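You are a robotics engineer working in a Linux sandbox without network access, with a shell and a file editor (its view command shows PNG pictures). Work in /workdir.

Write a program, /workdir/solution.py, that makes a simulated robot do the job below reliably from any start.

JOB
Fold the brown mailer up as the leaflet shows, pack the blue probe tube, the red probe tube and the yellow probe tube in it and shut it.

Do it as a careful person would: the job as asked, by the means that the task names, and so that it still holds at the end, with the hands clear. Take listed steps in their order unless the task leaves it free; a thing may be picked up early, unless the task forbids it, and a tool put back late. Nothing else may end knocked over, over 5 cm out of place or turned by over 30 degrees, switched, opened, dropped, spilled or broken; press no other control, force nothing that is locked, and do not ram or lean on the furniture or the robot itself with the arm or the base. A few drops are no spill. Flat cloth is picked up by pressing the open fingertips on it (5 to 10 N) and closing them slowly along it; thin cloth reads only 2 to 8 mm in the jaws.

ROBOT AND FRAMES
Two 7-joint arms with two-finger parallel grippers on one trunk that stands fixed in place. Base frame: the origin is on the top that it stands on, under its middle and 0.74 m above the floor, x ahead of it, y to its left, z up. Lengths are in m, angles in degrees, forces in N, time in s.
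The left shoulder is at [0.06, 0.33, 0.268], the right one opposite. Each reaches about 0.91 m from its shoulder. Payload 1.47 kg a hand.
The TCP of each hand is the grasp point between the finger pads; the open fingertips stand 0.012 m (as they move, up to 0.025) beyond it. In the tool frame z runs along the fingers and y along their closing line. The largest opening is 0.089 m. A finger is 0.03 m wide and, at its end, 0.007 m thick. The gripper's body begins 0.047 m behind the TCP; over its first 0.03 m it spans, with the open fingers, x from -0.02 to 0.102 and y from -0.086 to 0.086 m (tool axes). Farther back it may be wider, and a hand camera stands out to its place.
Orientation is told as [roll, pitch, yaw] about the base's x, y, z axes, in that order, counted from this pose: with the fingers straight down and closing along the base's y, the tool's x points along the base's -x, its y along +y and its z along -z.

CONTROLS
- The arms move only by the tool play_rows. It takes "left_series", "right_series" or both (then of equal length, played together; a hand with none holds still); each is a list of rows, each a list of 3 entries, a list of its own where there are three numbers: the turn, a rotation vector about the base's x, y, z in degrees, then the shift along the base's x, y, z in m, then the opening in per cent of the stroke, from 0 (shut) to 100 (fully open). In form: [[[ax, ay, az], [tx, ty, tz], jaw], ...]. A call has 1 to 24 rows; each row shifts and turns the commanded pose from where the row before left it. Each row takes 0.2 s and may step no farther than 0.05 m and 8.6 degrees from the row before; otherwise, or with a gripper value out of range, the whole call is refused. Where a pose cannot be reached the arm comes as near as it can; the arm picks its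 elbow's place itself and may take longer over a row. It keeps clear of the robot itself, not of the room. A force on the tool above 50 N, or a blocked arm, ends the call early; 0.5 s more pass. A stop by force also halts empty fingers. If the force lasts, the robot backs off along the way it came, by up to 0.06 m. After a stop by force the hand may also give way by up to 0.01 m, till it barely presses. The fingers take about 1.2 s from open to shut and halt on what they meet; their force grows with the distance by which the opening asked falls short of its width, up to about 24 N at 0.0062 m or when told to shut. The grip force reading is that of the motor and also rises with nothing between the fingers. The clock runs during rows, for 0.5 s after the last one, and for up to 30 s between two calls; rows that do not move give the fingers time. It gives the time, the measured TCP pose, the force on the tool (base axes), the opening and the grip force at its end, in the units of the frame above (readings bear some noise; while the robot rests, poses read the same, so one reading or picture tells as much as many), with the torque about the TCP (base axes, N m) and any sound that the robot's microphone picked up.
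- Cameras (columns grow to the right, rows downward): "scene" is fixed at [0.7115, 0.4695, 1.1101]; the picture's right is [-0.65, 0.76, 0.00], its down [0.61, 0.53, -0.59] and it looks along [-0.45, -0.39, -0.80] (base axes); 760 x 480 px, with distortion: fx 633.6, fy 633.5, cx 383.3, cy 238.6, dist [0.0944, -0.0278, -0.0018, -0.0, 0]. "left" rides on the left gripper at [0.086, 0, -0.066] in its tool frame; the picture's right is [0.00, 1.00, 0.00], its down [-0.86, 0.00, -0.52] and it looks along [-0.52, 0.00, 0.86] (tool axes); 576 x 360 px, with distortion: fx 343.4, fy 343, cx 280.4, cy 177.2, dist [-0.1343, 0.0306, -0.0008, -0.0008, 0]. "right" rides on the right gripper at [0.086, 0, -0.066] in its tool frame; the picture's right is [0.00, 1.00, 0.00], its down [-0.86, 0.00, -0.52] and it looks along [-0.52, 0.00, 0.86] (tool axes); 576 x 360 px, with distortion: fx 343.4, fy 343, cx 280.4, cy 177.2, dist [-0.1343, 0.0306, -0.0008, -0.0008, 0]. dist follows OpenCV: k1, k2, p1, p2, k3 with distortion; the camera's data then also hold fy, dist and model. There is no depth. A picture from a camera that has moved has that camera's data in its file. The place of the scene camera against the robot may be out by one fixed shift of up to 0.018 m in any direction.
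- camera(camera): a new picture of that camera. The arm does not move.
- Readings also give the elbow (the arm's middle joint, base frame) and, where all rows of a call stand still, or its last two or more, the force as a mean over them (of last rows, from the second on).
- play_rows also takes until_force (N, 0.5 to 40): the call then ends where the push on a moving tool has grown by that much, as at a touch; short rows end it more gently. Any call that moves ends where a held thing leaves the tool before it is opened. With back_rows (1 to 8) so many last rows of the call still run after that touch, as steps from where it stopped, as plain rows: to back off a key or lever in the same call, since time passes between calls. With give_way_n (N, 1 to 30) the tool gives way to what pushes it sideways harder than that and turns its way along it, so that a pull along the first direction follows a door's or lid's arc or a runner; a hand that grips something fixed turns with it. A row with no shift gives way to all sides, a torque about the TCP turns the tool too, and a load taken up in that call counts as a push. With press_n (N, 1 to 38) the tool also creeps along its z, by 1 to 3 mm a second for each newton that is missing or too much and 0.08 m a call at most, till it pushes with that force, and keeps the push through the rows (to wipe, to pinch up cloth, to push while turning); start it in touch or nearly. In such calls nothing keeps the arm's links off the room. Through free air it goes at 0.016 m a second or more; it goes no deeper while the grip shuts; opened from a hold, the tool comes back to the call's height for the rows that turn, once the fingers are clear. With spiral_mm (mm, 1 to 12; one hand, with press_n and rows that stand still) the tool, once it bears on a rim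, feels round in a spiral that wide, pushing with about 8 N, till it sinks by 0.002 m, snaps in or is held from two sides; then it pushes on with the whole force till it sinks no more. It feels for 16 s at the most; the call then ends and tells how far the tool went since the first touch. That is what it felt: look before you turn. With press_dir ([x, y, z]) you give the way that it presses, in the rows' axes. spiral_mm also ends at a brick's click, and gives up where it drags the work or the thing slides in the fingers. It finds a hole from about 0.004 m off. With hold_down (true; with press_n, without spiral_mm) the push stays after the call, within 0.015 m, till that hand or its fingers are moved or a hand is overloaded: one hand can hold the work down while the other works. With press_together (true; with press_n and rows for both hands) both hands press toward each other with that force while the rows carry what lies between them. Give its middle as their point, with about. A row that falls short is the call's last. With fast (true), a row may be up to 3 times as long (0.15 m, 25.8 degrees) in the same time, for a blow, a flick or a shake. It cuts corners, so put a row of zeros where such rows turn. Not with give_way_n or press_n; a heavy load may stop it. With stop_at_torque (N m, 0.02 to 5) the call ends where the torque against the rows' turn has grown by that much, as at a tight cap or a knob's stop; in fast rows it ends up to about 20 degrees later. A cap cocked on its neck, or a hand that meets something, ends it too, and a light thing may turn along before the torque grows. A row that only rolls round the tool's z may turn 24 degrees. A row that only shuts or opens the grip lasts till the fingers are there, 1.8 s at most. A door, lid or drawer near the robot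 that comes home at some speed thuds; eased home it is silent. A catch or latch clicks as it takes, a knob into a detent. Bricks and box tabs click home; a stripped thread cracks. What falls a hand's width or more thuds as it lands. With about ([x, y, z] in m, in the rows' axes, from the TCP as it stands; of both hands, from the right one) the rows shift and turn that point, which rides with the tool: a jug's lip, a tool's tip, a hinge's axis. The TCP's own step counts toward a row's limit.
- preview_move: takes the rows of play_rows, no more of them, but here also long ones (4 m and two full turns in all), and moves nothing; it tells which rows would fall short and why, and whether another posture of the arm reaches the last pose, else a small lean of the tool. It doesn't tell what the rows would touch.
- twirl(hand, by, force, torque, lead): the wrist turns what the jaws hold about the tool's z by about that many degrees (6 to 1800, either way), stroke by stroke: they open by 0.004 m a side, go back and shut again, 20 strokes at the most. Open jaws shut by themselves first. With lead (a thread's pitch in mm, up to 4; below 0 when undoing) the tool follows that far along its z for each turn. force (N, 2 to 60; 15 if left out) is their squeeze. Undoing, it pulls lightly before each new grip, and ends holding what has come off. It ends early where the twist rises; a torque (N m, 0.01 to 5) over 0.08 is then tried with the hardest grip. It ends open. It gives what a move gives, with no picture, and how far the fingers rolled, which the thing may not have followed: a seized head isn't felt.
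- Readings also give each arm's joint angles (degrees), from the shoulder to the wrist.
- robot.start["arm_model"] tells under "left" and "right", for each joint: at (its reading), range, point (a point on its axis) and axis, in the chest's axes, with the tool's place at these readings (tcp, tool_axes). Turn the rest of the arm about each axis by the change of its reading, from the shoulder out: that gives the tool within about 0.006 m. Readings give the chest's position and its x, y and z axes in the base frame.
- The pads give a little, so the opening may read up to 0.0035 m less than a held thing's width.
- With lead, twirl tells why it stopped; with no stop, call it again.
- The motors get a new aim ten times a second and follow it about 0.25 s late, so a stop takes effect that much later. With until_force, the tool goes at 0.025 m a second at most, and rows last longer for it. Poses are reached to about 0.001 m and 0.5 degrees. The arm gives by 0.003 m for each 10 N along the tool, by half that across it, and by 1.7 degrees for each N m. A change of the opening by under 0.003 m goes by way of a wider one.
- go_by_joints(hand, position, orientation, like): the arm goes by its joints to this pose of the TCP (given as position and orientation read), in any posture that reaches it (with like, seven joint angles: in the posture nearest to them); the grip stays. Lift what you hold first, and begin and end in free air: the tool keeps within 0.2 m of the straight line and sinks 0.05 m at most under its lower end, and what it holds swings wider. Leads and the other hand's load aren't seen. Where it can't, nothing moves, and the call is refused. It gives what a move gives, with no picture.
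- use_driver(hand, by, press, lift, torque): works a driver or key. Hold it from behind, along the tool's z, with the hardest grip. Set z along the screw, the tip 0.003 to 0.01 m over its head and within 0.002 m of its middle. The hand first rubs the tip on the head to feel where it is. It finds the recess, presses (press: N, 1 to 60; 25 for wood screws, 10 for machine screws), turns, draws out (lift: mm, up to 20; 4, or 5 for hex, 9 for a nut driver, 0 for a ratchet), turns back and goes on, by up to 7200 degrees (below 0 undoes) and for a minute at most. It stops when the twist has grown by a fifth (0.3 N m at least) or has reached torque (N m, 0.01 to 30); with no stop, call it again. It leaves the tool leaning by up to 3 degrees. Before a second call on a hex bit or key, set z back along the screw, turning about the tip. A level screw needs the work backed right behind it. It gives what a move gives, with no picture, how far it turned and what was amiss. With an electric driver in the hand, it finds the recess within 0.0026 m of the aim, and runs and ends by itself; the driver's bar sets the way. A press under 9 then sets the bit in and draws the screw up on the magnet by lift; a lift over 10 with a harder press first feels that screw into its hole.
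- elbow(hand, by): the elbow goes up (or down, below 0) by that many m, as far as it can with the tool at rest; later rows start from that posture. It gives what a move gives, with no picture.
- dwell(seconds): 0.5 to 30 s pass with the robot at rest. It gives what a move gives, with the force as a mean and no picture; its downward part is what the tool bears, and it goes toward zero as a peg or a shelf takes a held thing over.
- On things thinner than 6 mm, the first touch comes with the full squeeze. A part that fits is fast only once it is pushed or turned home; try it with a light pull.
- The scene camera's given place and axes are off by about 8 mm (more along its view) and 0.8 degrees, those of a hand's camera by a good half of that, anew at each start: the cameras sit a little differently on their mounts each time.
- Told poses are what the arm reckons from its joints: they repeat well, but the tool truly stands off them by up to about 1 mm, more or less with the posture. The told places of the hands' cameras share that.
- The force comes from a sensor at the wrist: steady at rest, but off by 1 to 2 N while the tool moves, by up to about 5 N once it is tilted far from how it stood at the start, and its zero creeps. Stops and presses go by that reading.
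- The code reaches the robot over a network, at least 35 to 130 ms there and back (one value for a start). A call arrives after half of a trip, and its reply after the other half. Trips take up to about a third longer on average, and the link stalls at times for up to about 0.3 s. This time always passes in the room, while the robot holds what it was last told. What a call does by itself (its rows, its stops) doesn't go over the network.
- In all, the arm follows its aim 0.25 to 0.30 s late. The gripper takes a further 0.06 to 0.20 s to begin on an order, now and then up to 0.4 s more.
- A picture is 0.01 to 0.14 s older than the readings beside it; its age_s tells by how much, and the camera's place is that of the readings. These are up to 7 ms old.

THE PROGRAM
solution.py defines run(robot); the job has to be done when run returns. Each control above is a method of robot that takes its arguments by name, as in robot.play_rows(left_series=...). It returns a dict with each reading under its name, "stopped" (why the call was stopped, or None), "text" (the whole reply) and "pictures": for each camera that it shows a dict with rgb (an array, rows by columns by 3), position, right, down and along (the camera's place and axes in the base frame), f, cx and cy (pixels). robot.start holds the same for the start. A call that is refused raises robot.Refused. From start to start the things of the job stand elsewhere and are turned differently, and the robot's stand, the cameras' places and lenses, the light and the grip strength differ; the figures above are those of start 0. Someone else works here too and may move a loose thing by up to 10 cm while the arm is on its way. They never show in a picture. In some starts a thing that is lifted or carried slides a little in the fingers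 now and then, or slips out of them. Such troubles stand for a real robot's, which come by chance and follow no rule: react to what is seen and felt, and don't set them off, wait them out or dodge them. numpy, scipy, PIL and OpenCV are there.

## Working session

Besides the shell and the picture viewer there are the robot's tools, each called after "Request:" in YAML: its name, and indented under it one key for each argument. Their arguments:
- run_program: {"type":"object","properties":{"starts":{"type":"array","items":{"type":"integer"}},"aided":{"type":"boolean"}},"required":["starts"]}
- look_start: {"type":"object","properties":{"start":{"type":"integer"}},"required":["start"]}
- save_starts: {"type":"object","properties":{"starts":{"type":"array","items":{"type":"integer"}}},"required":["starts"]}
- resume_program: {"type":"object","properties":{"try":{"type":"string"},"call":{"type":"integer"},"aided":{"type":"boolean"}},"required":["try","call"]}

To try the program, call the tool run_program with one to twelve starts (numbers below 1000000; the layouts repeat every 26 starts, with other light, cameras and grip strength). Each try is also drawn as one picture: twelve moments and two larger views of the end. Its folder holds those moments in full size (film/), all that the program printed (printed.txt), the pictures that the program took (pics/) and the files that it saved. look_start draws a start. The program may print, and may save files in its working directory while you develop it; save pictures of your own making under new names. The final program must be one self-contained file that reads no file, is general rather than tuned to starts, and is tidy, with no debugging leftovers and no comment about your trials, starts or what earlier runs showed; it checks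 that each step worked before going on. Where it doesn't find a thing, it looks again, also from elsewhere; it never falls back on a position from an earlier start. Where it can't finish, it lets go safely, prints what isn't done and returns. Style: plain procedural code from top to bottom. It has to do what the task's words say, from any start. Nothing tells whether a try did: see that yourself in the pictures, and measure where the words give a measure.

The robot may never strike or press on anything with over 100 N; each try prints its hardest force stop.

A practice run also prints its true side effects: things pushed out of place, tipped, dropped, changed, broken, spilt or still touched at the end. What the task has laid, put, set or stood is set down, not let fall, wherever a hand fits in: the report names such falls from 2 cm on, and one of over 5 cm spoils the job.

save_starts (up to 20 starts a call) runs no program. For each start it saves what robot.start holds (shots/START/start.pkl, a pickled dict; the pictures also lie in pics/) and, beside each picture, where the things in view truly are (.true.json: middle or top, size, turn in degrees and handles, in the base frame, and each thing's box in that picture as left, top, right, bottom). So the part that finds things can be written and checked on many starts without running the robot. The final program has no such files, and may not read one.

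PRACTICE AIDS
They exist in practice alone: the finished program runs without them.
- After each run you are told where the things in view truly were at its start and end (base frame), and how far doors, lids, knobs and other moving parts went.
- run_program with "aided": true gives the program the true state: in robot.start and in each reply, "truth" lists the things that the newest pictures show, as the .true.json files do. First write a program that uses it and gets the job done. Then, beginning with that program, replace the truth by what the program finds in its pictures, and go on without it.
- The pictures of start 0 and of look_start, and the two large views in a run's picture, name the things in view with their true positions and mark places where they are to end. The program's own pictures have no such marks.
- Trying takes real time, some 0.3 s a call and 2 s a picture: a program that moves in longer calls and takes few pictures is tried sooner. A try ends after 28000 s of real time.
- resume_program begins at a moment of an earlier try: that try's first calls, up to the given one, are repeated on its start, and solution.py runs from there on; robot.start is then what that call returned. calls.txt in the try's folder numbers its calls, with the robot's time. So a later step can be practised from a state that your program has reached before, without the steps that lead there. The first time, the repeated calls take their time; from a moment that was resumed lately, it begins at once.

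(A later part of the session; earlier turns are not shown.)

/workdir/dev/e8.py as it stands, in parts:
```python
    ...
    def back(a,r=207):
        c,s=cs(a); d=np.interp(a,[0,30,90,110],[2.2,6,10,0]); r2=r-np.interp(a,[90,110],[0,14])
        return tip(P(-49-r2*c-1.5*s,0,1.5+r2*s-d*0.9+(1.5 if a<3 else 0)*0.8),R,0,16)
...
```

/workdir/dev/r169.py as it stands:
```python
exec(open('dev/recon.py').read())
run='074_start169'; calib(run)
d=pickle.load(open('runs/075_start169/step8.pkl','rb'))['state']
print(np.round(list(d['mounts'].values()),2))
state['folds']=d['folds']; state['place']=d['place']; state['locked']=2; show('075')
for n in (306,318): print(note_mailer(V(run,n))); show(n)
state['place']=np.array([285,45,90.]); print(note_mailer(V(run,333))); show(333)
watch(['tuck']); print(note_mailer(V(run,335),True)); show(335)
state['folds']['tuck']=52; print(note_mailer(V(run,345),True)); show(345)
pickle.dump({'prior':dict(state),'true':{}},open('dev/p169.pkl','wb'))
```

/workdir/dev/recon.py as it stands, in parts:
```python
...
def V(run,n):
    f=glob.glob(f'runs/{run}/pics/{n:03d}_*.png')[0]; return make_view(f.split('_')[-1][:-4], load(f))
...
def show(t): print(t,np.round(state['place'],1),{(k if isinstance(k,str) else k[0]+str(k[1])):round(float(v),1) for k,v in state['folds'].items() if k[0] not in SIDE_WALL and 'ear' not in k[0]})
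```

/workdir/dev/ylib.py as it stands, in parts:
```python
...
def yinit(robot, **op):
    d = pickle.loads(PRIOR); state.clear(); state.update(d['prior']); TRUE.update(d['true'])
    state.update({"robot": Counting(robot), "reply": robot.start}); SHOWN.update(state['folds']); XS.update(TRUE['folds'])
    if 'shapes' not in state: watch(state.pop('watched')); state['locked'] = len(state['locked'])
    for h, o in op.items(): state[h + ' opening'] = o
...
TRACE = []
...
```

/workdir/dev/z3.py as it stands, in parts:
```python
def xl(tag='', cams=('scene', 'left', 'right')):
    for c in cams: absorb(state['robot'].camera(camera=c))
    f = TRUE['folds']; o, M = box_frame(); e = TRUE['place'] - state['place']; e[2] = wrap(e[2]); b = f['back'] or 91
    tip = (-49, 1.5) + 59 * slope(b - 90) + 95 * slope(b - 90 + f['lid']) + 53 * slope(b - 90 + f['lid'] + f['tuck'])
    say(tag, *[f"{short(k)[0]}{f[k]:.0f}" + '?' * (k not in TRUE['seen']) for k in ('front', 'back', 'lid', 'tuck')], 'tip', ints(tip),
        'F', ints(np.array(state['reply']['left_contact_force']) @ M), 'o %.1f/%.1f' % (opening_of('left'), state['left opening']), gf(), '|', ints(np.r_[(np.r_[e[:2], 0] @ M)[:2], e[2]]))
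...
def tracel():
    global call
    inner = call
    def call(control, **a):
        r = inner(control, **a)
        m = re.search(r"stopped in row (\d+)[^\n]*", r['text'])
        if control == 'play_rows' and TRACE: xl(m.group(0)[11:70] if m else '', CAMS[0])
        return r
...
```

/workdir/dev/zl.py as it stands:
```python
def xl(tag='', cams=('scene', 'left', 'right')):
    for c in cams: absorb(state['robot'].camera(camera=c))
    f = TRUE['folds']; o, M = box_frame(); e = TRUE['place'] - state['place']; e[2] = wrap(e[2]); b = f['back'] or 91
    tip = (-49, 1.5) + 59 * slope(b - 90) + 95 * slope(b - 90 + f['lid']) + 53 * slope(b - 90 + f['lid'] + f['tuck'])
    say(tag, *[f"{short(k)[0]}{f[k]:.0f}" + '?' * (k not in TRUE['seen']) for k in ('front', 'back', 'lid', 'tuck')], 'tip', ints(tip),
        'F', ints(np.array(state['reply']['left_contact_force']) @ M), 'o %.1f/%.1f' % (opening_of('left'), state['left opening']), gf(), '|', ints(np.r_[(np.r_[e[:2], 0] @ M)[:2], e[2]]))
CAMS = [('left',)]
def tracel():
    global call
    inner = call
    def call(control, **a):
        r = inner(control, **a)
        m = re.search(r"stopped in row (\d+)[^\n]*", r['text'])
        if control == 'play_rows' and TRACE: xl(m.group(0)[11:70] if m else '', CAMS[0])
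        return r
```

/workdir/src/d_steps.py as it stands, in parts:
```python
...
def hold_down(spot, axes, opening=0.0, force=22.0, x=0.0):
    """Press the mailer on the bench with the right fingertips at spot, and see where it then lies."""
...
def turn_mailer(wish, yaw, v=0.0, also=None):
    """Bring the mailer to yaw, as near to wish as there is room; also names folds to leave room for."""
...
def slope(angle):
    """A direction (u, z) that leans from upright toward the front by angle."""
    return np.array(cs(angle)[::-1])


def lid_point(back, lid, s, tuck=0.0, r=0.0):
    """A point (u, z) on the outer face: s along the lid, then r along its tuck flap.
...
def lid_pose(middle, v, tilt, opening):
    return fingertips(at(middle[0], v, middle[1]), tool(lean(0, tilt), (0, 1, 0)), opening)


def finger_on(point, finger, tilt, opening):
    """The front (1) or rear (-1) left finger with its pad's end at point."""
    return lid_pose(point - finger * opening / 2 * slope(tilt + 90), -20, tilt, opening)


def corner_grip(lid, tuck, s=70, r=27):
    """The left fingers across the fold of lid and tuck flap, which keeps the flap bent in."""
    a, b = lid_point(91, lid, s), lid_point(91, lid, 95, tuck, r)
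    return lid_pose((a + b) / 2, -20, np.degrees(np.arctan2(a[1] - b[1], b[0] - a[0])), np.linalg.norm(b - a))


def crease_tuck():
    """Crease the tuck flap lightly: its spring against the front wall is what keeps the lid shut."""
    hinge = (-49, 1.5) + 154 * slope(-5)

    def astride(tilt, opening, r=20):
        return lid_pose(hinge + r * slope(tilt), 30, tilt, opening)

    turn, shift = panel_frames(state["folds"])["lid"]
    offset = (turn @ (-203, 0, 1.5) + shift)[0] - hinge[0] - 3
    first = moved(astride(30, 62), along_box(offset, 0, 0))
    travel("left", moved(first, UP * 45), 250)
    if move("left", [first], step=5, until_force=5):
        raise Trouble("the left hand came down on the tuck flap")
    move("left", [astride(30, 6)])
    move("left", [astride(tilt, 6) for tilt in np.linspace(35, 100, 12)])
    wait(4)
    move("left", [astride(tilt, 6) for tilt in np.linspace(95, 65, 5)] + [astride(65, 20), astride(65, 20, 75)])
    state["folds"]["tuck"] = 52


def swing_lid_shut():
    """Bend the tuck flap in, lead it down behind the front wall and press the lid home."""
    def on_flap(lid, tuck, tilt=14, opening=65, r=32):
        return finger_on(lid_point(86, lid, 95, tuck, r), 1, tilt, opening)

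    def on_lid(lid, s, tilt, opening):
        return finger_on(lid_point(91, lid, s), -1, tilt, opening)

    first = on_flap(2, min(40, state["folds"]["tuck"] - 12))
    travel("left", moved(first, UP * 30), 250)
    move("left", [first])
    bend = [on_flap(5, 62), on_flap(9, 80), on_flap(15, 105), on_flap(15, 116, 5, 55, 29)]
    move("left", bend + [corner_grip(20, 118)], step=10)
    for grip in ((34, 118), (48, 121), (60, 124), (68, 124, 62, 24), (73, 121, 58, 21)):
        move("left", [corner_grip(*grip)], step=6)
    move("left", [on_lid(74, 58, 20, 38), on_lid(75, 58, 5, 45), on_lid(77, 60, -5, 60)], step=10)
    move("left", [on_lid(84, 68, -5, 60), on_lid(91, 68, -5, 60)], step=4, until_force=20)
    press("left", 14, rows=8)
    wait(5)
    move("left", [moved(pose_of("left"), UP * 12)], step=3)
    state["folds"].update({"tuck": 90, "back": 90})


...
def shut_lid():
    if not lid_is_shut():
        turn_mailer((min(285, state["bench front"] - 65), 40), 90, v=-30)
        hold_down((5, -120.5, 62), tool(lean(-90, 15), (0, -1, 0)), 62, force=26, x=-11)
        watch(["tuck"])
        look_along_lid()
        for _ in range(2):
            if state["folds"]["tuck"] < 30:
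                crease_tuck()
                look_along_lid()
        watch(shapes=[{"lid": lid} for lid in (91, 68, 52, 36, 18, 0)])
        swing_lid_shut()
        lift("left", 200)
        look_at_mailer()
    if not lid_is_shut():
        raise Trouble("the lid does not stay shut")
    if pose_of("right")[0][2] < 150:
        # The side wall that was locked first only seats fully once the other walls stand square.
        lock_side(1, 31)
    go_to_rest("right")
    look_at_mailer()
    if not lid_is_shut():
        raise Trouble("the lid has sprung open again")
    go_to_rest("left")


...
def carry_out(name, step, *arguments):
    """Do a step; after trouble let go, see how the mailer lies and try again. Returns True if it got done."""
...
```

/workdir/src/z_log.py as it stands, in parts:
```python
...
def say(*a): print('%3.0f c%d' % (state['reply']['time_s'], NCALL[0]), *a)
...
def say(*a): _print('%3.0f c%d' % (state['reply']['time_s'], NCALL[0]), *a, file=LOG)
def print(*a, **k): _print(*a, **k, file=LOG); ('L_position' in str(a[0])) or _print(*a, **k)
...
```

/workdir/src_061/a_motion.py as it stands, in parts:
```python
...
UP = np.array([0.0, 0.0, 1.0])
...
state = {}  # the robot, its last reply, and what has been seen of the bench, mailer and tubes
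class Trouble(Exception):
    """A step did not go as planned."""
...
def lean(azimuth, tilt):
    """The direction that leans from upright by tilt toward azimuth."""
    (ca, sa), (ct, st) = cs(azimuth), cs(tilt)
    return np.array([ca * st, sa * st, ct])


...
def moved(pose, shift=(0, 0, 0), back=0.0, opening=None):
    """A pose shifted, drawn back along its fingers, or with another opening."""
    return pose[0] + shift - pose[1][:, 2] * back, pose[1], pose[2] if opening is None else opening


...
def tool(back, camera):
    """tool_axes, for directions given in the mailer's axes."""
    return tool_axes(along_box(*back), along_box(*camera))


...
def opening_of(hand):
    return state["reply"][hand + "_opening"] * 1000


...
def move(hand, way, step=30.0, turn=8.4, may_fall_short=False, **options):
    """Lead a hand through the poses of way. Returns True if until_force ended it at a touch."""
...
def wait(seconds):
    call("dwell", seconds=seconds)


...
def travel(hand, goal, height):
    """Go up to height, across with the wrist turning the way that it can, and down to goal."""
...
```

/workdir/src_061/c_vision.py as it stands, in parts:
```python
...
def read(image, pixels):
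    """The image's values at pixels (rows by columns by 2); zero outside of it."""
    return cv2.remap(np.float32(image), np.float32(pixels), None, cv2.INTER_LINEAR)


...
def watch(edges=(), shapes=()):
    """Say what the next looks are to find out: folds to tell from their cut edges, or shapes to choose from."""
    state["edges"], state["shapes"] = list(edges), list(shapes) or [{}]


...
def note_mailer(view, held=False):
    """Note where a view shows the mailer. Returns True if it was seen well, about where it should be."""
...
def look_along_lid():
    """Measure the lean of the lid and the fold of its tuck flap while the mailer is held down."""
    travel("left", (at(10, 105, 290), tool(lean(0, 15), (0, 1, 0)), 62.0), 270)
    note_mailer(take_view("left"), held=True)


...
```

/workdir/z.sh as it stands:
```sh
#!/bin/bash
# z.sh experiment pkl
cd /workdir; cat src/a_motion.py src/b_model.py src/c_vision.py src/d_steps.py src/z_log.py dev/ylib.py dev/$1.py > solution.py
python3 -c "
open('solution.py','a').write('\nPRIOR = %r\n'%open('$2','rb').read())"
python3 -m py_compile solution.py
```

Request:
resume_program:
  try: "074_start169"
  call: 300
  aided: true

```text
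start 169: the program ran to its end; ended at 670 s after 31 calls; force stops 0; side effects: mailer lid is still touched; mailer flap is still touched; mailer left side is still touched; mailer left roll is still touched; picture: runs/082_start169/film.png
truly, at the start (base frame, m): brown mailer middle [0.213, 0.135, 0.002], turned 61.0 degrees; blue probe tube middle [0.176, -0.109, 0.009], turned -178.0 degrees; brown mailer inside top [0.209, 0.137, 0.003], turned 61.0 degrees; red probe tube middle [0.184, -0.163, 0.009], turned -177.0 degrees; yellow probe tube middle [0.188, -0.251, 0.009], turned 178.0 degrees; brown mailer right front ear middle [0.347, 0.217, 0.002], turned to -0.0 degrees (shut 90.0, open 0.0); brown mailer front wall middle [0.281, 0.097, 0.002], turned to 0.0 degrees (shut 90.0, open 0.0); brown mailer right outer wall middle [0.285, 0.265, 0.002], turned to -0.0 degrees (shut 90.0, open 0.0); brown mailer right wall top middle [0.301, 0.294, 0.002], turned to -0.0 degrees (shut 90.0, open 0.0); brown mailer right inner wall middle [0.317, 0.322, 0.002], turned to 0.0 degrees (shut 90.0, open 0.0); brown mailer left front ear middle [0.213, -0.023, 0.002], turned to -0.0 degrees (shut 90.0, open 0.0); brown mailer right back ear middle [0.212, 0.292, 0.002], turned to 0.0 degrees (shut 90.0, open 0.0); brown mailer back wall middle [0.144, 0.173, 0.002], turned to -0.0 degrees (shut 90.0, open 0.0); brown mailer left outer wall middle [0.14, 0.005, 0.002], turned to -0.0 degrees (shut 90.0, open 0.0); brown mailer left wall top middle [0.124, -0.024, 0.002], turned to -0.0 degrees (shut 90.0, open 0.0); brown mailer left inner wall middle [0.109, -0.052, 0.002], turned to 0.0 degrees (shut 90.0, open 0.0)
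truly, at the end (base frame, m): brown mailer middle [0.288, 0.047, 0.002], turned 91.0 degrees; brown mailer left wall top middle [0.29, -0.068, 0.061], turned to 87.5 degrees (shut 90.0, open 0.0); brown mailer left lid wing middle [0.286, -0.061, 0.057], turned to 91.1 degrees (shut 90.0, open 0.0); brown mailer tuck flap middle [0.325, 0.048, 0.068], turned to 99.3 degrees (shut 90.0, open 0.0); brown mailer left outer wall middle [0.291, -0.072, 0.031], turned to 90.4 degrees (shut 90.0, open 0.0); brown mailer left inner wall middle [0.29, -0.065, 0.032], turned to 91.8 degrees (shut 90.0, open 0.0); brown mailer lid middle [0.276, 0.047, 0.077], turned to 76.3 degrees (shut 90.0, open 0.0); brown mailer left back ear middle [0.259, -0.069, 0.032], turned to 90.1 degrees (shut 90.0, open 0.0); brown mailer front wall middle [0.337, 0.048, 0.031], turned to 89.3 degrees (shut 90.0, open 0.0); brown mailer back wall middle [0.235, 0.046, 0.031], turned to 82.9 degrees (shut 90.0, open 0.0)
truly, parts that move: brown mailer right front ear turns from 90 (shut) to 0 (open) degrees: -0 at the start, -0 to -0 on the way, -0 at the end; brown mailer front wall turns from 90 (shut) to 0 (open) degrees: 0 at the start, 0 to 89.6 on the way, 89.3 at the end; brown mailer right outer wall turns from 90 (shut) to 0 (open) degrees: -0 at the start, -0 to -0 on the way, -0 at the end; brown mailer right wall top turns from 90 (shut) to 0 (open) degrees: -0 at the start, -0 to 82.1 on the way, 81.8 at the end; brown mailer right inner wall turns from 90 (shut) to 0 (open) degrees: 0 at the start, 0 to 97.4 on the way, 97.4 at the end; brown mailer left front ear turns from 90 (shut) to 0 (open) degrees: -0 at the start, -0 to 90 on the way, 90 at the end; brown mailer right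 back ear turns from 90 (shut) to 0 (open) degrees: 0 at the start, 0 to 0 on the way, 0 at the end; brown mailer back wall turns from 90 (shut) to 0 (open) degrees: -0 at the start, -0 to 90.8 on the way, 82.9 at the end
```

```bash
cd /workdir; cat runs/082_start169/log.txt
```

```text
638 c3 start f90 b85 l1 t56 tip -18,187 F 0,-1,-0 o 62.4/62.0 g0.0 | 0,0,0
643 c7  f90 b88 l5 t110 tip 2,135 F 1,-1,4 o 55.6/65.0 g1.1 | 0,0,0
648 c9  f90 b91 l66 t109 tip 43,45 F 7,-1,7 o 30.4/55.0 g5.3 | 0,0,0
648 c9 still
649 c11  f90 b85 l74 t107 tip 38,42 F 5,-2,6 o 30.8/29.0 g5.9 | 0,0,0
650 c13  f90 b85 l75 t107 tip 38,41 F 2,-3,4 o 30.8/29.0 g6.2 | 0,0,0
651 c15  f90 b85 l74 t107 tip 38,42 F 1,-4,2 o 30.8/29.0 g5.3 | 0,0,0
651 c15 back
652 c17 row 4 (left hand): the held thing left the tool; the comman f89 b84 l67 t98 tip 47,56 F 1,0,2 o 31.6/29.0 g5.2 | 0,0,0
654 c19 row 5 (left hand): the held thing left the tool; the comman f89 b83 l63 t93 tip 50,69 F 3,1,2 o 30.0/29.0 g0.9 | 0,0,0
656 c21  f89 b83 l46 t97 tip 41,95 F 3,-1,2 o 30.0/29.0 g2.0 | 0,0,0
656 c21 forth
659 c23  f89 b83 l76 t98 tip 44,42 F 4,0,2 o 29.2/29.0 g1.5 | 0,0,0
659 c23 back
662 c25  f89 b83 l48 t98 tip 41,91 F 4,0,2 o 29.2/29.0 g2.2 | 0,0,0
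662 c25 forth
664 c27  f89 b83 l76 t99 tip 44,42 F 5,0,2 o 29.2/29.0 g1.6 | 0,0,0
664 c27 back
667 c29  f89 b83 l48 t99 tip 40,92 F 4,-1,2 o 29.2/29.0 g2.1 | 0,0,0
667 c29 forth
670 c31  f89 b83 l76 t99 tip 43,42 F 4,0,2 o 29.6/29.0 g2.1 | 0,0,0
```

```bash
cd /workdir; cat dev/zl.py > dev/z3.py; cat >> dev/z3.py <<'E'
W = 25.5
def cg(lid, tuck, s, r, opening=W): return moved(corner_grip(lid, tuck, s, r), opening=opening)
def on_flap(lid, tuck, tilt=14, opening=65, r=32): return finger_on(lid_point(86, lid, 95, tuck, r), 1, tilt, opening)
def run(robot):
    yinit(robot, left=62, right=62); xl('start'); tracel()
    first = on_flap(2, min(40, state["folds"]["tuck"] - 12))
    travel("left", moved(first, UP * 30), 250)
    move("left", [first])
    bend = [on_flap(5, 62), on_flap(9, 80), on_flap(15, 105), on_flap(15, 116, 5, 55, 29)]
    TRACE.append(1)
    move("left", bend, step=10)
    G = [(20, 118, 70, 27)] * 3 + [(34, 118, 70, 27), (48, 121, 68, 27), (57, 123, 66, 27)]
    move("left", [cg(*g) for g in G], step=6)
    move("left", [cg(*g) for g in [(60, 124, 66, 27), (68, 124, 64, 24)]], step=6)
    move("left", [corner_grip(73, 121, 58, 21)], step=6)
E
./z.sh z3 dev/p169.pkl
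```

```text
(no output)
```

Request:
resume_program:
  try: "074_start169"
  call: 300
  aided: true

```text
start 169: the program ran to its end; ended at 651 s after 13 calls; force stops 0; side effects: mailer lid is still touched; mailer flap is still touched; mailer left side is still touched; mailer left roll is still touched; picture: runs/083_start169/film.png
truly, at the start (base frame, m): brown mailer middle [0.213, 0.135, 0.002], turned 61.0 degrees; blue probe tube middle [0.176, -0.109, 0.009], turned -178.0 degrees; brown mailer inside top [0.209, 0.137, 0.003], turned 61.0 degrees; red probe tube middle [0.184, -0.163, 0.009], turned -177.0 degrees; yellow probe tube middle [0.188, -0.251, 0.009], turned 178.0 degrees; brown mailer right front ear middle [0.347, 0.217, 0.002], turned to -0.0 degrees (shut 90.0, open 0.0); brown mailer front wall middle [0.281, 0.097, 0.002], turned to 0.0 degrees (shut 90.0, open 0.0); brown mailer right outer wall middle [0.285, 0.265, 0.002], turned to -0.0 degrees (shut 90.0, open 0.0); brown mailer right wall top middle [0.301, 0.294, 0.002], turned to -0.0 degrees (shut 90.0, open 0.0); brown mailer right inner wall middle [0.317, 0.322, 0.002], turned to 0.0 degrees (shut 90.0, open 0.0); brown mailer left front ear middle [0.213, -0.023, 0.002], turned to -0.0 degrees (shut 90.0, open 0.0); brown mailer right back ear middle [0.212, 0.292, 0.002], turned to 0.0 degrees (shut 90.0, open 0.0); brown mailer back wall middle [0.144, 0.173, 0.002], turned to -0.0 degrees (shut 90.0, open 0.0); brown mailer left outer wall middle [0.14, 0.005, 0.002], turned to -0.0 degrees (shut 90.0, open 0.0); brown mailer left wall top middle [0.124, -0.024, 0.002], turned to -0.0 degrees (shut 90.0, open 0.0); brown mailer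 left inner wall middle [0.109, -0.052, 0.002], turned to 0.0 degrees (shut 90.0, open 0.0)
truly, at the end (base frame, m): brown mailer middle [0.288, 0.047, 0.002], turned 91.0 degrees; brown mailer left wall top middle [0.29, -0.069, 0.061], turned to 87.5 degrees (shut 90.0, open 0.0); brown mailer left lid wing middle [0.285, -0.061, 0.053], turned to 91.1 degrees (shut 90.0, open 0.0); brown mailer tuck flap middle [0.328, 0.047, 0.061], turned to 95.5 degrees (shut 90.0, open 0.0); brown mailer left outer wall middle [0.29, -0.072, 0.031], turned to 90.4 degrees (shut 90.0, open 0.0); brown mailer left inner wall middle [0.29, -0.065, 0.032], turned to 91.8 degrees (shut 90.0, open 0.0); brown mailer lid middle [0.278, 0.047, 0.073], turned to 80.5 degrees (shut 90.0, open 0.0); brown mailer left front ear middle [0.318, -0.069, 0.03], turned to 90.0 degrees (shut 90.0, open 0.0); brown mailer left back ear middle [0.259, -0.07, 0.032], turned to 90.1 degrees (shut 90.0, open 0.0); brown mailer front wall middle [0.337, 0.048, 0.031], turned to 89.6 degrees (shut 90.0, open 0.0); brown mailer back wall middle [0.236, 0.046, 0.031], turned to 83.2 degrees (shut 90.0, open 0.0)
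truly, parts that move: brown mailer right front ear turns from 90 (shut) to 0 (open) degrees: -0 at the start, -0 to -0 on the way, -0 at the end; brown mailer front wall turns from 90 (shut) to 0 (open) degrees: 0 at the start, 0 to 89.6 on the way, 89.6 at the end; brown mailer right outer wall turns from 90 (shut) to 0 (open) degrees: -0 at the start, -0 to -0 on the way, -0 at the end; brown mailer right wall top turns from 90 (shut) to 0 (open) degrees: -0 at the start, -0 to 82.1 on the way, 81.8 at the end; brown mailer right inner wall turns from 90 (shut) to 0 (open) degrees: 0 at the start, 0 to 97.4 on the way, 97.4 at the end; brown mailer left front ear turns from 90 (shut) to 0 (open) degrees: -0 at the start, -0 to 90 on the way, 90 at the end; brown mailer right back ear turns from 90 (shut) to 0 (open) degrees: 0 at the start, 0 to 0 on the way, 0 at the end; brown mailer back wall turns from 90 (shut) to 0 (open) degrees: -0 at the start, -0 to 91.3 on the way, 83.2 at the end
```

```bash
cd /workdir; cat runs/083_start169/log.txt
```

```text
638 c3 start f90 b85 l1 t56 tip -18,187 F 0,-1,-0 o 62.4/62.0 g0.0 | 0,0,0
643 c7  f90 b88 l5 t110 tip 2,135 F 1,-1,4 o 55.6/65.0 g1.1 | 0,0,0
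647 c9  f90 b91 l56 t115 tip 40,59 F 6,-1,8 o 26.8/55.0 g5.8 | 0,0,0
649 c11  f90 b85 l75 t110 tip 35,40 F 5,-1,6 o 27.2/25.5 g6.7 | 0,0,0
651 c13  f90 b83 l80 t96 tip 45,35 F 5,0,5 o 35.6/25.5 g6.5 | 0,0,0
```

```bash
cd /workdir; sed -n '340,416p' runs/074_start169/calls.txt | grep camera; cat >> dev/r169.py <<'E'
state['folds']['back']=90
L=[{"lid": lid} for lid in (91, 68, 52, 36, 18, 0)]
watch(shapes=L); print(note_mailer(V(run,364))); show(364)
print(note_mailer(V(run,369))); show(369)
watch(['tuck']); print(note_mailer(V(run,371),True)); show(371)
pickle.dump({'prior':dict(state),'true':{}},open('dev/p169b.pkl','wb'))
import copy; state.update(copy.deepcopy(state))
state["folds"].update({"tuck": 90, "back": 90})
watch(shapes=L)
for n in (388,396,401): print(note_mailer(V(run,n))); show(n)
watch(['tuck']); print(note_mailer(V(run,403),True)); show(403)
pickle.dump({'prior':dict(state),'true':{}},open('dev/p169c.pkl','wb'))
E
python3 dev/r169.py | tail -14
```

```text
341 721.3 s camera
348 737.9 s camera
353 749.2 s camera
355 756.3 s camera
371 788.5 s camera
378 806.0 s camera
383 817.8 s camera
385 825.5 s camera
401 855.5 s camera
408 871.2 s camera
True
364 [296.8  47.2  89.6] {'floor': 0.0, 'front': 90.5, 'back': 89.4, 'lid': 34.2, 'tuck': 57.0, 'wing1': 87.7, 'wing-1': 93.2}
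True
369 [296.9  48.1  89.7] {'floor': 0.0, 'front': 90.6, 'back': 88.8, 'lid': 35.1, 'tuck': 57.0, 'wing1': 87.8, 'wing-1': 91.9}
True
371 [297.2  48.1  89.8] {'floor': 0.0, 'front': 85.8, 'back': 89.8, 'lid': 34.3, 'tuck': 69.2, 'wing1': 87.8, 'wing-1': 91.8}
True
388 [299.3  48.9  89.9] {'floor': 0.0, 'front': 86.0, 'back': 90.1, 'lid': 51.8, 'tuck': 89.9, 'wing1': 87.9, 'wing-1': 91.7}
True
396 [299.9  49.2  90.2] {'floor': 0.0, 'front': 86.1, 'back': 90.7, 'lid': 52.4, 'tuck': 89.9, 'wing1': 87.8, 'wing-1': 91.4}
True
401 [300.2  49.7  90.3] {'floor': 0.0, 'front': 86.3, 'back': 91.1, 'lid': 51.0, 'tuck': 89.9, 'wing1': 87.7, 'wing-1': 91.1}
True
403 [299.8  49.9  90.4] {'floor': 0.0, 'front': 84.7, 'back': 90.7, 'lid': 53.2, 'tuck': 47.5, 'wing1': 87.7, 'wing-1': 91.2}
```

```bash
cd /workdir; cp -r src src_074; python3 - <<'E'
s=open('src/d_steps.py').read()
old=s[s.index('def corner_grip('):s.index('def crease_tuck')]
new='''def corner_grip(lid, tuck, s=70, r=27, opening=24):
    """The left fingers across the fold of lid and tuck flap, which keeps the flap bent in."""
    a, b = lid_point(91, lid, s), lid_point(91, lid, 95, tuck, r)
    return lid_pose((a + b) / 2, -20, np.degrees(np.arctan2(a[1] - b[1], b[0] - a[0])), opening)


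def stand_lid_up():
    """Hook a finger under the tuck flap's edge and bend a half-shut lid back."""
    def under_edge(lid, depth=22):
        tilt = np.clip(lid + 20, 10, 75)
        edge = lid_point(88, lid, 95, 57, 53)
        return finger_on(edge - depth * slope(tilt), 1, tilt, np.interp(lid, [0, 45], [45, 75]))

    lid = min(state["folds"]["lid"] + 11, 64)
    travel("left", under_edge(lid, -25), 250)
    move("left", [under_edge(angle) for angle in np.linspace(lid, -BACK, 14)], step=15)
    wait(3)
    move("left", [under_edge(angle) for angle in (-20, 0, 20)] + [under_edge(20, -40)])


BACK = 35
'''
s=s.replace(old,new)
old=s[s.index('    move("left", bend + [corner_grip'):s.index('    move("left", [on_lid(74')]
new='''    move("left", bend, step=10)
    # One call at one opening: a small change of it would go by way of a wider one and let the flap spring out.
    grips = [(20, 118)] * 3 + [(34, 118), (48, 121, 68), (60, 124, 66), (68, 124, 64, 24)]
    move("left", [corner_grip(*grip) for grip in grips], step=6)
    move("left", [corner_grip(73, 121, 58, 21, 34.5)], step=6)
'''
s=s.replace(old,new)
open('src/d_steps.py','w').write(s)
E
cat dev/zl.py > dev/z4.py; cat >> dev/z4.py <<'E'
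def run(robot):
    yinit(robot, left=62, right=62); xl('start'); tracel(); TRACE.append(1); CAMS[0] = ('left', 'scene')
    stand_lid_up()
    watch(shapes=[{"lid": lid} for lid in (0, 18, 36, 52, -18)]); state['folds'].update(tuck=57, back=85)
    look_along_lid(); say(state['folds']['lid'], state['folds']['back'], state['folds']['tuck'])
E
./z.sh z4 dev/p169c.pkl
```

```text
(no output)
```

Request:
resume_program:
  try: "074_start169"
  call: 355
  aided: true

```text
start 169: the program ran to its end; ended at 776 s after 20 calls; force stops 1, the hardest at 52 N; side effects: mailer left side is still touched; mailer left roll is still touched; picture: runs/084_start169/film.png
truly, at the start (base frame, m): brown mailer middle [0.213, 0.135, 0.002], turned 61.0 degrees; blue probe tube middle [0.176, -0.109, 0.009], turned -178.0 degrees; brown mailer inside top [0.209, 0.137, 0.003], turned 61.0 degrees; red probe tube middle [0.184, -0.163, 0.009], turned -177.0 degrees; yellow probe tube middle [0.188, -0.251, 0.009], turned 178.0 degrees; brown mailer right front ear middle [0.347, 0.217, 0.002], turned to -0.0 degrees (shut 90.0, open 0.0); brown mailer front wall middle [0.281, 0.097, 0.002], turned to 0.0 degrees (shut 90.0, open 0.0); brown mailer right outer wall middle [0.285, 0.265, 0.002], turned to -0.0 degrees (shut 90.0, open 0.0); brown mailer right wall top middle [0.301, 0.294, 0.002], turned to -0.0 degrees (shut 90.0, open 0.0); brown mailer right inner wall middle [0.317, 0.322, 0.002], turned to 0.0 degrees (shut 90.0, open 0.0); brown mailer left front ear middle [0.213, -0.023, 0.002], turned to -0.0 degrees (shut 90.0, open 0.0); brown mailer right back ear middle [0.212, 0.292, 0.002], turned to 0.0 degrees (shut 90.0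, open 0.0); brown mailer back wall middle [0.144, 0.173, 0.002], turned to -0.0 degrees (shut 90.0, open 0.0); brown mailer left outer wall middle [0.14, 0.005, 0.002], turned to -0.0 degrees (shut 90.0, open 0.0); brown mailer left wall top middle [0.124, -0.024, 0.002], turned to -0.0 degrees (shut 90.0, open 0.0); brown mailer left inner wall middle [0.109, -0.052, 0.002], turned to 0.0 degrees (shut 90.0, open 0.0)
truly, at the end (base frame, m): brown mailer middle [0.3, 0.051, 0.002], turned 90.0 degrees; blue probe tube middle [0.264, 0.052, 0.012], turned -91.0 degrees; brown mailer inside top [0.296, 0.051, 0.003], turned 90.0 degrees; red probe tube middle [0.282, 0.051, 0.012], turned -91.0 degrees; yellow probe tube middle [0.317, 0.05, 0.012], turned -90.0 degrees; brown mailer left wall top middle [0.301, -0.065, 0.061], turned to 87.7 degrees (shut 90.0, open 0.0); brown mailer left outer wall middle [0.301, -0.068, 0.031], turned to 90.4 degrees (shut 90.0, open 0.0); brown mailer left inner wall middle [0.301, -0.061, 0.032], turned to 91.6 degrees (shut 90.0, open 0.0); brown mailer left front ear middle [0.332, -0.065, 0.032], turned to 90.3 degrees (shut 90.0, open 0.0); brown mailer left lid wing middle [0.268, -0.057, 0.109], turned to 91.1 degrees (shut 90.0, open 0.0); brown mailer left back ear middle [0.272, -0.065, 0.031], turned to 90.7 degrees (shut 90.0, open 0.0); brown mailer front wall middle [0.352, 0.051, 0.031], turned to 83.7 degrees (shut 90.0, open 0.0); brown mailer lid middle [0.246, 0.05, 0.108], turned to -0.1 degrees (shut 90.0, open 0.0); brown mailer back wall middle [0.25, 0.05, 0.031], turned to 87.0 degrees (shut 90.0, open 0.0); brown mailer tuck flap middle [0.262, 0.05, 0.173], turned to 50.1 degrees (shut 90.0, open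 0.0); brown mailer right lid wing middle [0.266, 0.16, 0.109], turned to 85.9 degrees (shut 90.0, open 0.0)
truly, parts that move: brown mailer right front ear turns from 90 (shut) to 0 (open) degrees: -0 at the start, -0 to 89.4 on the way, 89.4 at the end; brown mailer front wall turns from 90 (shut) to 0 (open) degrees: 0 at the start, 0 to 90.3 on the way, 83.7 at the end; brown mailer right outer wall turns from 90 (shut) to 0 (open) degrees: -0 at the start, -0 to 89.6 on the way, 89.6 at the end; brown mailer right wall top turns from 90 (shut) to 0 (open) degrees: -0 at the start, -0 to 81.9 on the way, 81.8 at the end; brown mailer right inner wall turns from 90 (shut) to 0 (open) degrees: 0 at the start, 0 to 97.3 on the way, 97.3 at the end; brown mailer left front ear turns from 90 (shut) to 0 (open) degrees: -0 at the start, -0 to 90.3 on the way, 90.3 at the end; brown mailer right back ear turns from 90 (shut) to 0 (open) degrees: 0 at the start, 0 to 0 on the way, 0 at the end; brown mailer back wall turns from 90 (shut) to 0 (open) degrees: -0 at the start, -0 to 91.3 on the way, 87 at the end
```

```bash
cd /workdir; cat runs/084_start169/log.txt
```

```text
756 c3 start f84 b91 l52 t48 tip 80,106 F 0,0,-0 o 62.0/62.0 g0.0 | -1,0,-0
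760 c6  f84 b91 l52 t48 tip 80,107 F 0,0,-0 o 74.8/62.0 g0.0 | 0,0,-0
766 c9  f84 b88 l-6 t40 tip -34,199 F 0,-1,-0 o 45.2/75.0 g0.3 | 0,0,-0
768 c12  f84 b87 l-26 t38 tip -87,196 F 1,-1,-1 o 45.2/45.0 g1.2 | 0,0,-0
774 c16  f84 b87 l-0 t50 tip -18,191 F -1,-1,-0 o 58.8/45.0 g0.0 | 0,1,-0
776 c19  f84 b87 l-0 t50 tip -18,191 F 0,-1,-0 o 62.0/58.3 g0.0 | 0,1,-0
776 c20 L1 300,50,90 sh0.67 back=86/87 lid=3/-0 tuck=57/50
776 c20 2.90835374887299 85.5329762949679 57.07196061639715
```

```bash
cd /workdir; python3 - <<'E'
s=open('src/d_steps.py').read()
s=s.replace('np.linspace(lid, -BACK, 14)','np.linspace(lid, -35, 14)').replace('''[under_edge(20, -40)])


BACK = 35
''','''[under_edge(20, -40)])
    state["folds"].update({"back": 86, "lid": 0, "tuck": 52})


''')
old=s[s.index('    move("left", [corner_grip(*grip) for grip in grips]'):s.index('    move("left", [on_lid(74')]
new='''    for way in ([corner_grip(*grip) for grip in grips], [corner_grip(73, 121, 58, 21, 34.5)]):
        if move("left", way, step=6, until_force=22):
            raise Trouble("the tuck flap caught on the front wall")
'''
s=s.replace(old,new)
old=s[s.index('        turn_mailer((min(285'):s.index('        watch(["tuck"])')]
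new='''        half_shut = state["folds"]["lid"] > 12
        if not half_shut:
            turn_mailer((min(285, state["bench front"] - 65), 40), 90, v=-30)
        hold_down((5, -120.5, 62), tool(lean(-90, 15), (0, -1, 0)), 62, force=26, x=-11)
        if half_shut:
            stand_lid_up()
'''
s=s.replace(old,new)
open('src/d_steps.py','w').write(s)
s=open('dev/r169.py').read()
s=s.replace("print(note_mailer(V(run,369)))","pickle.dump({'prior':dict(state),'true':{}},open('dev/p169d.pkl','wb')); print(note_mailer(V(run,369)))")
s=s.replace("for n in (388,396,401): print(note_mailer(V(run,n))); show(n)","for n in (388,396,401):\n    print(note_mailer(V(run,n))); show(n)\n    if n==396: pickle.dump({'prior':dict(state),'true':{}},open('dev/p169e.pkl','wb'))")
open('dev/r169.py','w').write(s)
E
python3 dev/r169.py >/dev/null; sed -n '/^def corner_grip/,/^# ----.* the job/p' src/d_steps.py | head -120 | grep -n "" | sed -n '18,32p'
cat dev/zl.py > dev/z5.py; cat >> dev/z5.py <<'E'
def run(robot):
    yinit(robot, left=88.8, right=opening_of('right') if 0 else robot.start['right_opening'] * 1000); xl('start'); tracel(); TRACE.append(1); CAMS[0] = ('left',)
    print(carry_out('shut', shut_lid))
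E
./z.sh z5 dev/p169d.pkl
```

```text
18:    move("left", [under_edge(angle) for angle in (-20, 0, 20)] + [under_edge(20, -40)])
19:    state["folds"].update({"back": 86, "lid": 0, "tuck": 52})
20:
21:
22:def crease_tuck():
23:    """Crease the tuck flap lightly: its spring against the front wall is what keeps the lid shut."""
24:    hinge = (-49, 1.5) + 154 * slope(-5)
25:
26:    def astride(tilt, opening, r=20):
27:        return lid_pose(hinge + r * slope(tilt), 30, tilt, opening)
28:
29:    turn, shift = panel_frames(state["folds"])["lid"]
30:    offset = (turn @ (-203, 0, 1.5) + shift)[0] - hinge[0] - 3
31:    first = moved(astride(30, 62), along_box(offset, 0, 0))
32:    travel("left", moved(first, UP * 45), 250)
```

Request:
resume_program:
  try: "074_start169"
  call: 318
  aided: true

```text
start 169: the program ran to its end; ended at 758 s after 65 calls; force stops 1, the hardest at 52 N; side effects: none; picture: runs/085_start169/film.png
truly, at the start (base frame, m): brown mailer middle [0.213, 0.135, 0.002], turned 61.0 degrees; blue probe tube middle [0.176, -0.109, 0.009], turned -178.0 degrees; brown mailer inside top [0.209, 0.137, 0.003], turned 61.0 degrees; red probe tube middle [0.184, -0.163, 0.009], turned -177.0 degrees; yellow probe tube middle [0.188, -0.251, 0.009], turned 178.0 degrees; brown mailer right front ear middle [0.347, 0.217, 0.002], turned to -0.0 degrees (shut 90.0, open 0.0); brown mailer front wall middle [0.281, 0.097, 0.002], turned to 0.0 degrees (shut 90.0, open 0.0); brown mailer right outer wall middle [0.285, 0.265, 0.002], turned to -0.0 degrees (shut 90.0, open 0.0); brown mailer right wall top middle [0.301, 0.294, 0.002], turned to -0.0 degrees (shut 90.0, open 0.0); brown mailer right inner wall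 middle [0.317, 0.322, 0.002], turned to 0.0 degrees (shut 90.0, open 0.0); brown mailer left front ear middle [0.213, -0.023, 0.002], turned to -0.0 degrees (shut 90.0, open 0.0); brown mailer right back ear middle [0.212, 0.292, 0.002], turned to 0.0 degrees (shut 90.0, open 0.0); brown mailer back wall middle [0.144, 0.173, 0.002], turned to -0.0 degrees (shut 90.0, open 0.0); brown mailer left outer wall middle [0.14, 0.005, 0.002], turned to -0.0 degrees (shut 90.0, open 0.0); brown mailer left wall top middle [0.124, -0.024, 0.002], turned to -0.0 degrees (shut 90.0, open 0.0); brown mailer left inner wall middle [0.109, -0.052, 0.002], turned to 0.0 degrees (shut 90.0, open 0.0)
truly, at the end (base frame, m): brown mailer left wall top middle [0.304, -0.051, 0.061], turned to 87.8 degrees (shut 90.0, open 0.0); brown mailer left front ear middle [0.335, -0.05, 0.032], turned to 89.4 degrees (shut 90.0, open 0.0); brown mailer left outer wall middle [0.304, -0.055, 0.031], turned to 89.5 degrees (shut 90.0, open 0.0); brown mailer left lid wing middle [0.302, -0.043, 0.037], turned to 91.1 degrees (shut 90.0, open 0.0); brown mailer left inner wall middle [0.304, -0.048, 0.032], turned to 91.5 degrees (shut 90.0, open 0.0); brown mailer right wall top middle [0.291, 0.181, 0.06], turned to 91.6 degrees (shut 90.0, open 0.0); brown mailer right front ear middle [0.322, 0.182, 0.032], turned to 89.5 degrees (shut 90.0, open 0.0); brown mailer lid middle [0.297, 0.065, 0.058], turned to 91.4 degrees (shut 90.0, open 0.0); brown mailer front wall middle [0.35, 0.068, 0.031], turned to 83.8 degrees (shut 90.0, open 0.0); brown mailer tuck flap middle [0.344, 0.067, 0.03], turned to 88.0 degrees (shut 90.0, open 0.0); brown mailer right outer wall middle [0.291, 0.184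, 0.031], turned to 89.5 degrees (shut 90.0, open 0.0); brown mailer right inner wall middle [0.292, 0.177, 0.032], turned to 87.7 degrees (shut 90.0, open 0.0); brown mailer back wall middle [0.249, 0.062, 0.031], turned to 91.3 degrees (shut 90.0, open 0.0)
truly, parts that move: brown mailer right front ear turns from 90 (shut) to 0 (open) degrees: -0 at the start, -0 to 89.5 on the way, 89.5 at the end; brown mailer front wall turns from 90 (shut) to 0 (open) degrees: 0 at the start, 0 to 90.3 on the way, 83.8 at the end; brown mailer right outer wall turns from 90 (shut) to 0 (open) degrees: -0 at the start, -0 to 89.6 on the way, 89.5 at the end; brown mailer right wall top turns from 90 (shut) to 0 (open) degrees: -0 at the start, -0 to 92.5 on the way, 91.6 at the end; brown mailer right inner wall turns from 90 (shut) to 0 (open) degrees: 0 at the start, 0 to 99 on the way, 87.7 at the end; brown mailer left front ear turns from 90 (shut) to 0 (open) degrees: -0 at the start, -0 to 91 on the way, 89.4 at the end; brown mailer right back ear turns from 90 (shut) to 0 (open) degrees: 0 at the start, 0 to 0 on the way, 0 at the end; brown mailer back wall turns from 90 (shut) to 0 (open) degrees: -0 at the start, -0 to 91.3 on the way, 91.3 at the end
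True
```

```bash
cd /workdir; cat runs/085_start169/log.txt
```

```text
672 c3 start f84 b0? l32 t69 tip 56,130 F 0,-1,-0 o 88.8/88.8 g0.0 | -2,1,0
676 c5  f84 b91 l32 t69 tip 56,129 F 0,-1,-0 o 88.8/88.8 g0.0 | -2,1,0
677 c7 row 4 (right hand): the force on the tool changed by as muc f84 b91 l32 t69 tip 56,129 F 0,-1,-1 o 88.8/88.8 g0.0 | -2,1,0
680 c9  f84 b91 l32 t69 tip 56,129 F 0,-1,-1 o 88.8/88.8 g0.0 | -2,1,0
681 c11  f84 b91 l32 t69 tip 56,129 F 0,0,-0 o 88.8/88.8 g0.1 | -2,1,0
681 c12 L1 297,48,90 ERR 2,0,-0 front=91/84 tuck=57/69
689 c14  f84 b91 l32 t69 tip 56,129 F 0,0,0 o 74.8/88.8 g0.0 | -1,0,0
693 c16  f84 b86 l-25 t44 tip -86,195 F 1,-1,0 o 44.8/75.0 g0.7 | -1,1,0
699 c19  f84 b85 l0 t55 tip -21,189 F 0,0,-1 o 58.8/45.0 g0.1 | -1,1,0
701 c21  f84 b85 l0 t55 tip -21,189 F 0,0,-0 o 61.6/58.3 g0.1 | -1,1,0
701 c22 L2 297,48,90 sh0.69 front=85/84 back=85/85 lid=0/0
703 c24  f84 b85 l0 t55 tip -21,189 F 0,-1,-0 o 64.8/62.0 g0.1 | 0,1,0
704 c26  f84 b85 l1 t64 tip -14,182 F 0,0,-0 o 64.8/65.0 g0.1 | 0,1,0
706 c28  f84 b85 l14 t109 tip 8,129 F 1,1,3 o 55.2/65.0 g0.8 | 0,1,0
711 c30  f84 b90 l68 t112 tip 39,43 F 6,-2,6 o 26.0/55.0 g5.1 | 0,1,0
712 c32  f84 b87 l75 t104 tip 42,37 F 5,-1,6 o 36.0/24.0 g3.8 | 0,1,0
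714 c34  f84 b91 l78 t97 tip 49,27 F -1,1,4 o 60.4/34.5 g1.1 | 0,1,0
716 c36  f84 b91 l90 t89 tip 47,5 F -1,0,2 o 60.4/60.0 g1.6 | 0,1,0
718 c38  f84 b91 l92 t88 tip 47,3 F -6,3,14 o 62.4/60.0 g5.7 | 1,1,0
726 c41  f84 b91 l92 t88 tip 47,3 F 0,0,-0 o 60.0/60.0 g0.0 | 1,1,0
727 c43  f84 b91 l91 t88 tip 47,3 F 0,0,-0 o 60.0/60.0 g0.1 | 1,1,0
730 c45  f84 b91 l91 t88 tip 47,3 F 0,-1,-0 o 88.8/60.0 g0.1 | 1,1,0
730 c46 L3 300,49,90 back=90/91 lid=91/91 tuck=90/88
737 c48  f84? b91? l91 t88 tip 47,4 F 0,0,-1 o 0.0/88.8 g18.5 | -1,0,0
739 c50  f84? b91? l91 t88 tip 47,4 F 1,0,-0 o 0.0/0.0 g18.5 | -1,1,0
741 c52 row 5 (left hand): the force on the tool changed by as much f84? b91? l91 t88 tip 47,4 F 0,-2,0 o 0.0/0.0 g18.0 | -1,1,0
743 c54  f84? b91? l92 t88 tip 47,3 F -11,-6,30 o 0.0/0.0 g22.1 | -1,1,0
744 c56 row 4 (right hand): the held thing left the tool; the comma f84? b91? l91 t88 tip 47,3 F 0,-1,-1 o 0.0/0.0 g18.6 | -2,16,3
746 c58  f84? b91 l91 t88? tip 47,3 F 0,-1,-1 o 0.0/0.0 g18.0 | -2,16,3
748 c60  f84 b91 l91 t88 tip 47,3 F 0,-1,-0 o 0.0/0.0 g18.7 | -2,16,3
753 c63  f84 b91 l91 t88 tip 47,3 F 0,-1,-1 o 88.8/0.0 g0.0 | -2,16,3
753 c64 L4 299,64,93 moved -1,14,3 front=82/84 wt+=84/92
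True
```

View /workdir/runs/074_start172/film.png

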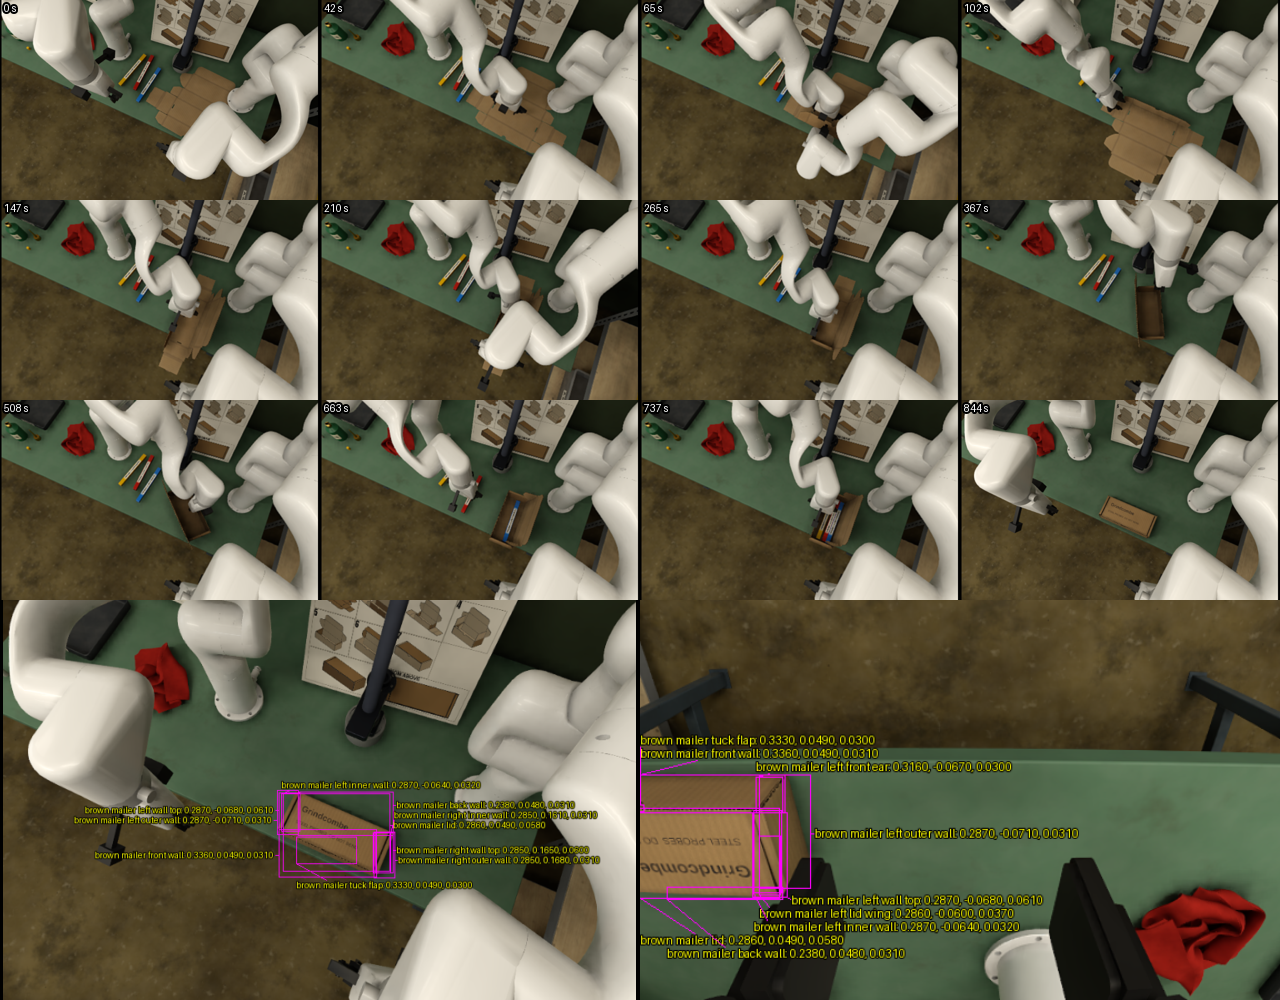

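```bash
cd /workdir; sed -n '104,240p' runs/074_start172/calls.txt | awk '{printf "%s:%.0f%s ", $1,$2,($4=="play_rows"?"":"("$4")")}'; echo; ls runs/074_start172/pics/*.png | xargs -n1 basename | tr '\n' ' '; echo; cat runs/075_start172/log.txt | head -22
```

```text
104:237 105:239 106:240 107:242 108:243 109:245 110:247 111:249 112:250 113:254 114:254(camera) 115:258(go_by_joints) 116:261 117:263 118:265 119:267 120:269 121:270(elbow) 122:272 123:274 124:275(elbow) 125:277 126:280 127:283 128:286 129:288 130:290 131:290(camera) 132:294 133:295(elbow) 134:296 135:301 136:305(dwell) 137:307 138:312 139:316(dwell) 140:318 141:322 142:323(elbow) 143:324 144:324(camera) 145:329 146:330(elbow) 147:330 148:333 149:338 150:342 151:344 152:346 153:348 154:349 155:353 156:355 157:356 158:358 159:360 160:363(go_by_joints) 161:365 162:367 163:370(go_by_joints) 164:372 165:372(camera) 166:380 167:381(elbow) 168:382 169:386 170:387 171:389 172:389(camera) 173:396 174:397(elbow) 175:398 176:400 177:401 178:403 179:405 180:409 181:410(elbow) 182:410 183:410(camera) 184:418 185:419(elbow) 186:420 187:425 188:429(dwell) 189:432 190:436 191:437(elbow) 192:437 193:438(camera) 194:440 195:440(camera) 196:445 197:446(elbow) 198:447 199:452 200:456(dwell) 201:459 202:463 203:464(elbow) 204:465 205:465(camera) 206:467 207:467(camera) 208:472 209:475 210:477(go_by_joints) 211:480 212:483 213:486(go_by_joints) 214:488 215:488(camera) 216:490(go_by_joints) 217:496 218:499 219:500(elbow) 220:502 221:504 222:506 223:508 224:510 225:513 226:516 227:520 228:522 229:524 230:524(camera) 231:529 232:530(elbow) 233:530 234:536 235:539(dwell) 236:542 237:546 238:547(elbow) 239:548 240:548(camera) 
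000_left.png 000_right.png 000_scene.png 005_left.png 008_left.png 010_left.png 013_right.png 016_right.png 018_right.png 021_right.png 023_right.png 036_left.png 042_left.png 051_left.png 072_left.png 082_left.png 100_left.png 112_left.png 123_left.png 145_left.png 164_left.png 179_left.png 203_left.png 211_left.png 223_left.png 234_left.png 236_left.png 247_left.png 249_left.png 258_left.png 274_left.png 285_left.png 303_left.png 310_left.png 314_right.png 316_right.png 329_right.png 335_right.png 337_right.png 346_right.png 358_right.png 364_right.png 367_right.png 375_right.png 387_right.png 402_left.png 404_left.png 414_left.png 430_left.png 441_left.png 
 32 c20 232,163,85 bench 348.0 468.0
 54 c29 L9 270,167,87 moved -21,4,2
 78 c40 L11 269,169,88 front=81/81
134 c63 L13 255,161,-88 back=83/82
192 c86 L15 256,149,1 front=74/74 back=77/76 fe+=90/93 be+=84
216 c95 L16 257,150,1 front=81/81 back=84/82
234 c100 thick 9.7
238 c102 thick 9.7
248 c107 heard: click 31 seat_tab
298 c131 L18 231,130,205 front=89/90 be+=90/89
332 c144 L19 231,132,206 fe-=84 be-=84
353 c151 thick 9.4
356 c153 thick 9.7
367 c158 heard: click 31 seat_tab
408 c177 L21 234,133,205 fe-=90 be-=90 w-=93/93
442 c194 L22 258,138,-1 moved 5,3,-1
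462 c200 L23 257,142,2 w+=84
469 c204 L24 256,140,2 w-=97/92
493 c218 in b(15,2)/(15,-1)
505 c224 in b(-13,2)/(-17,-0)
541 c246 in b(-13,2)/(-17,-0) r(15,2)
553 c252 in b(-26,2)/(-29,0) r(-6,2)/(-10,0)
```

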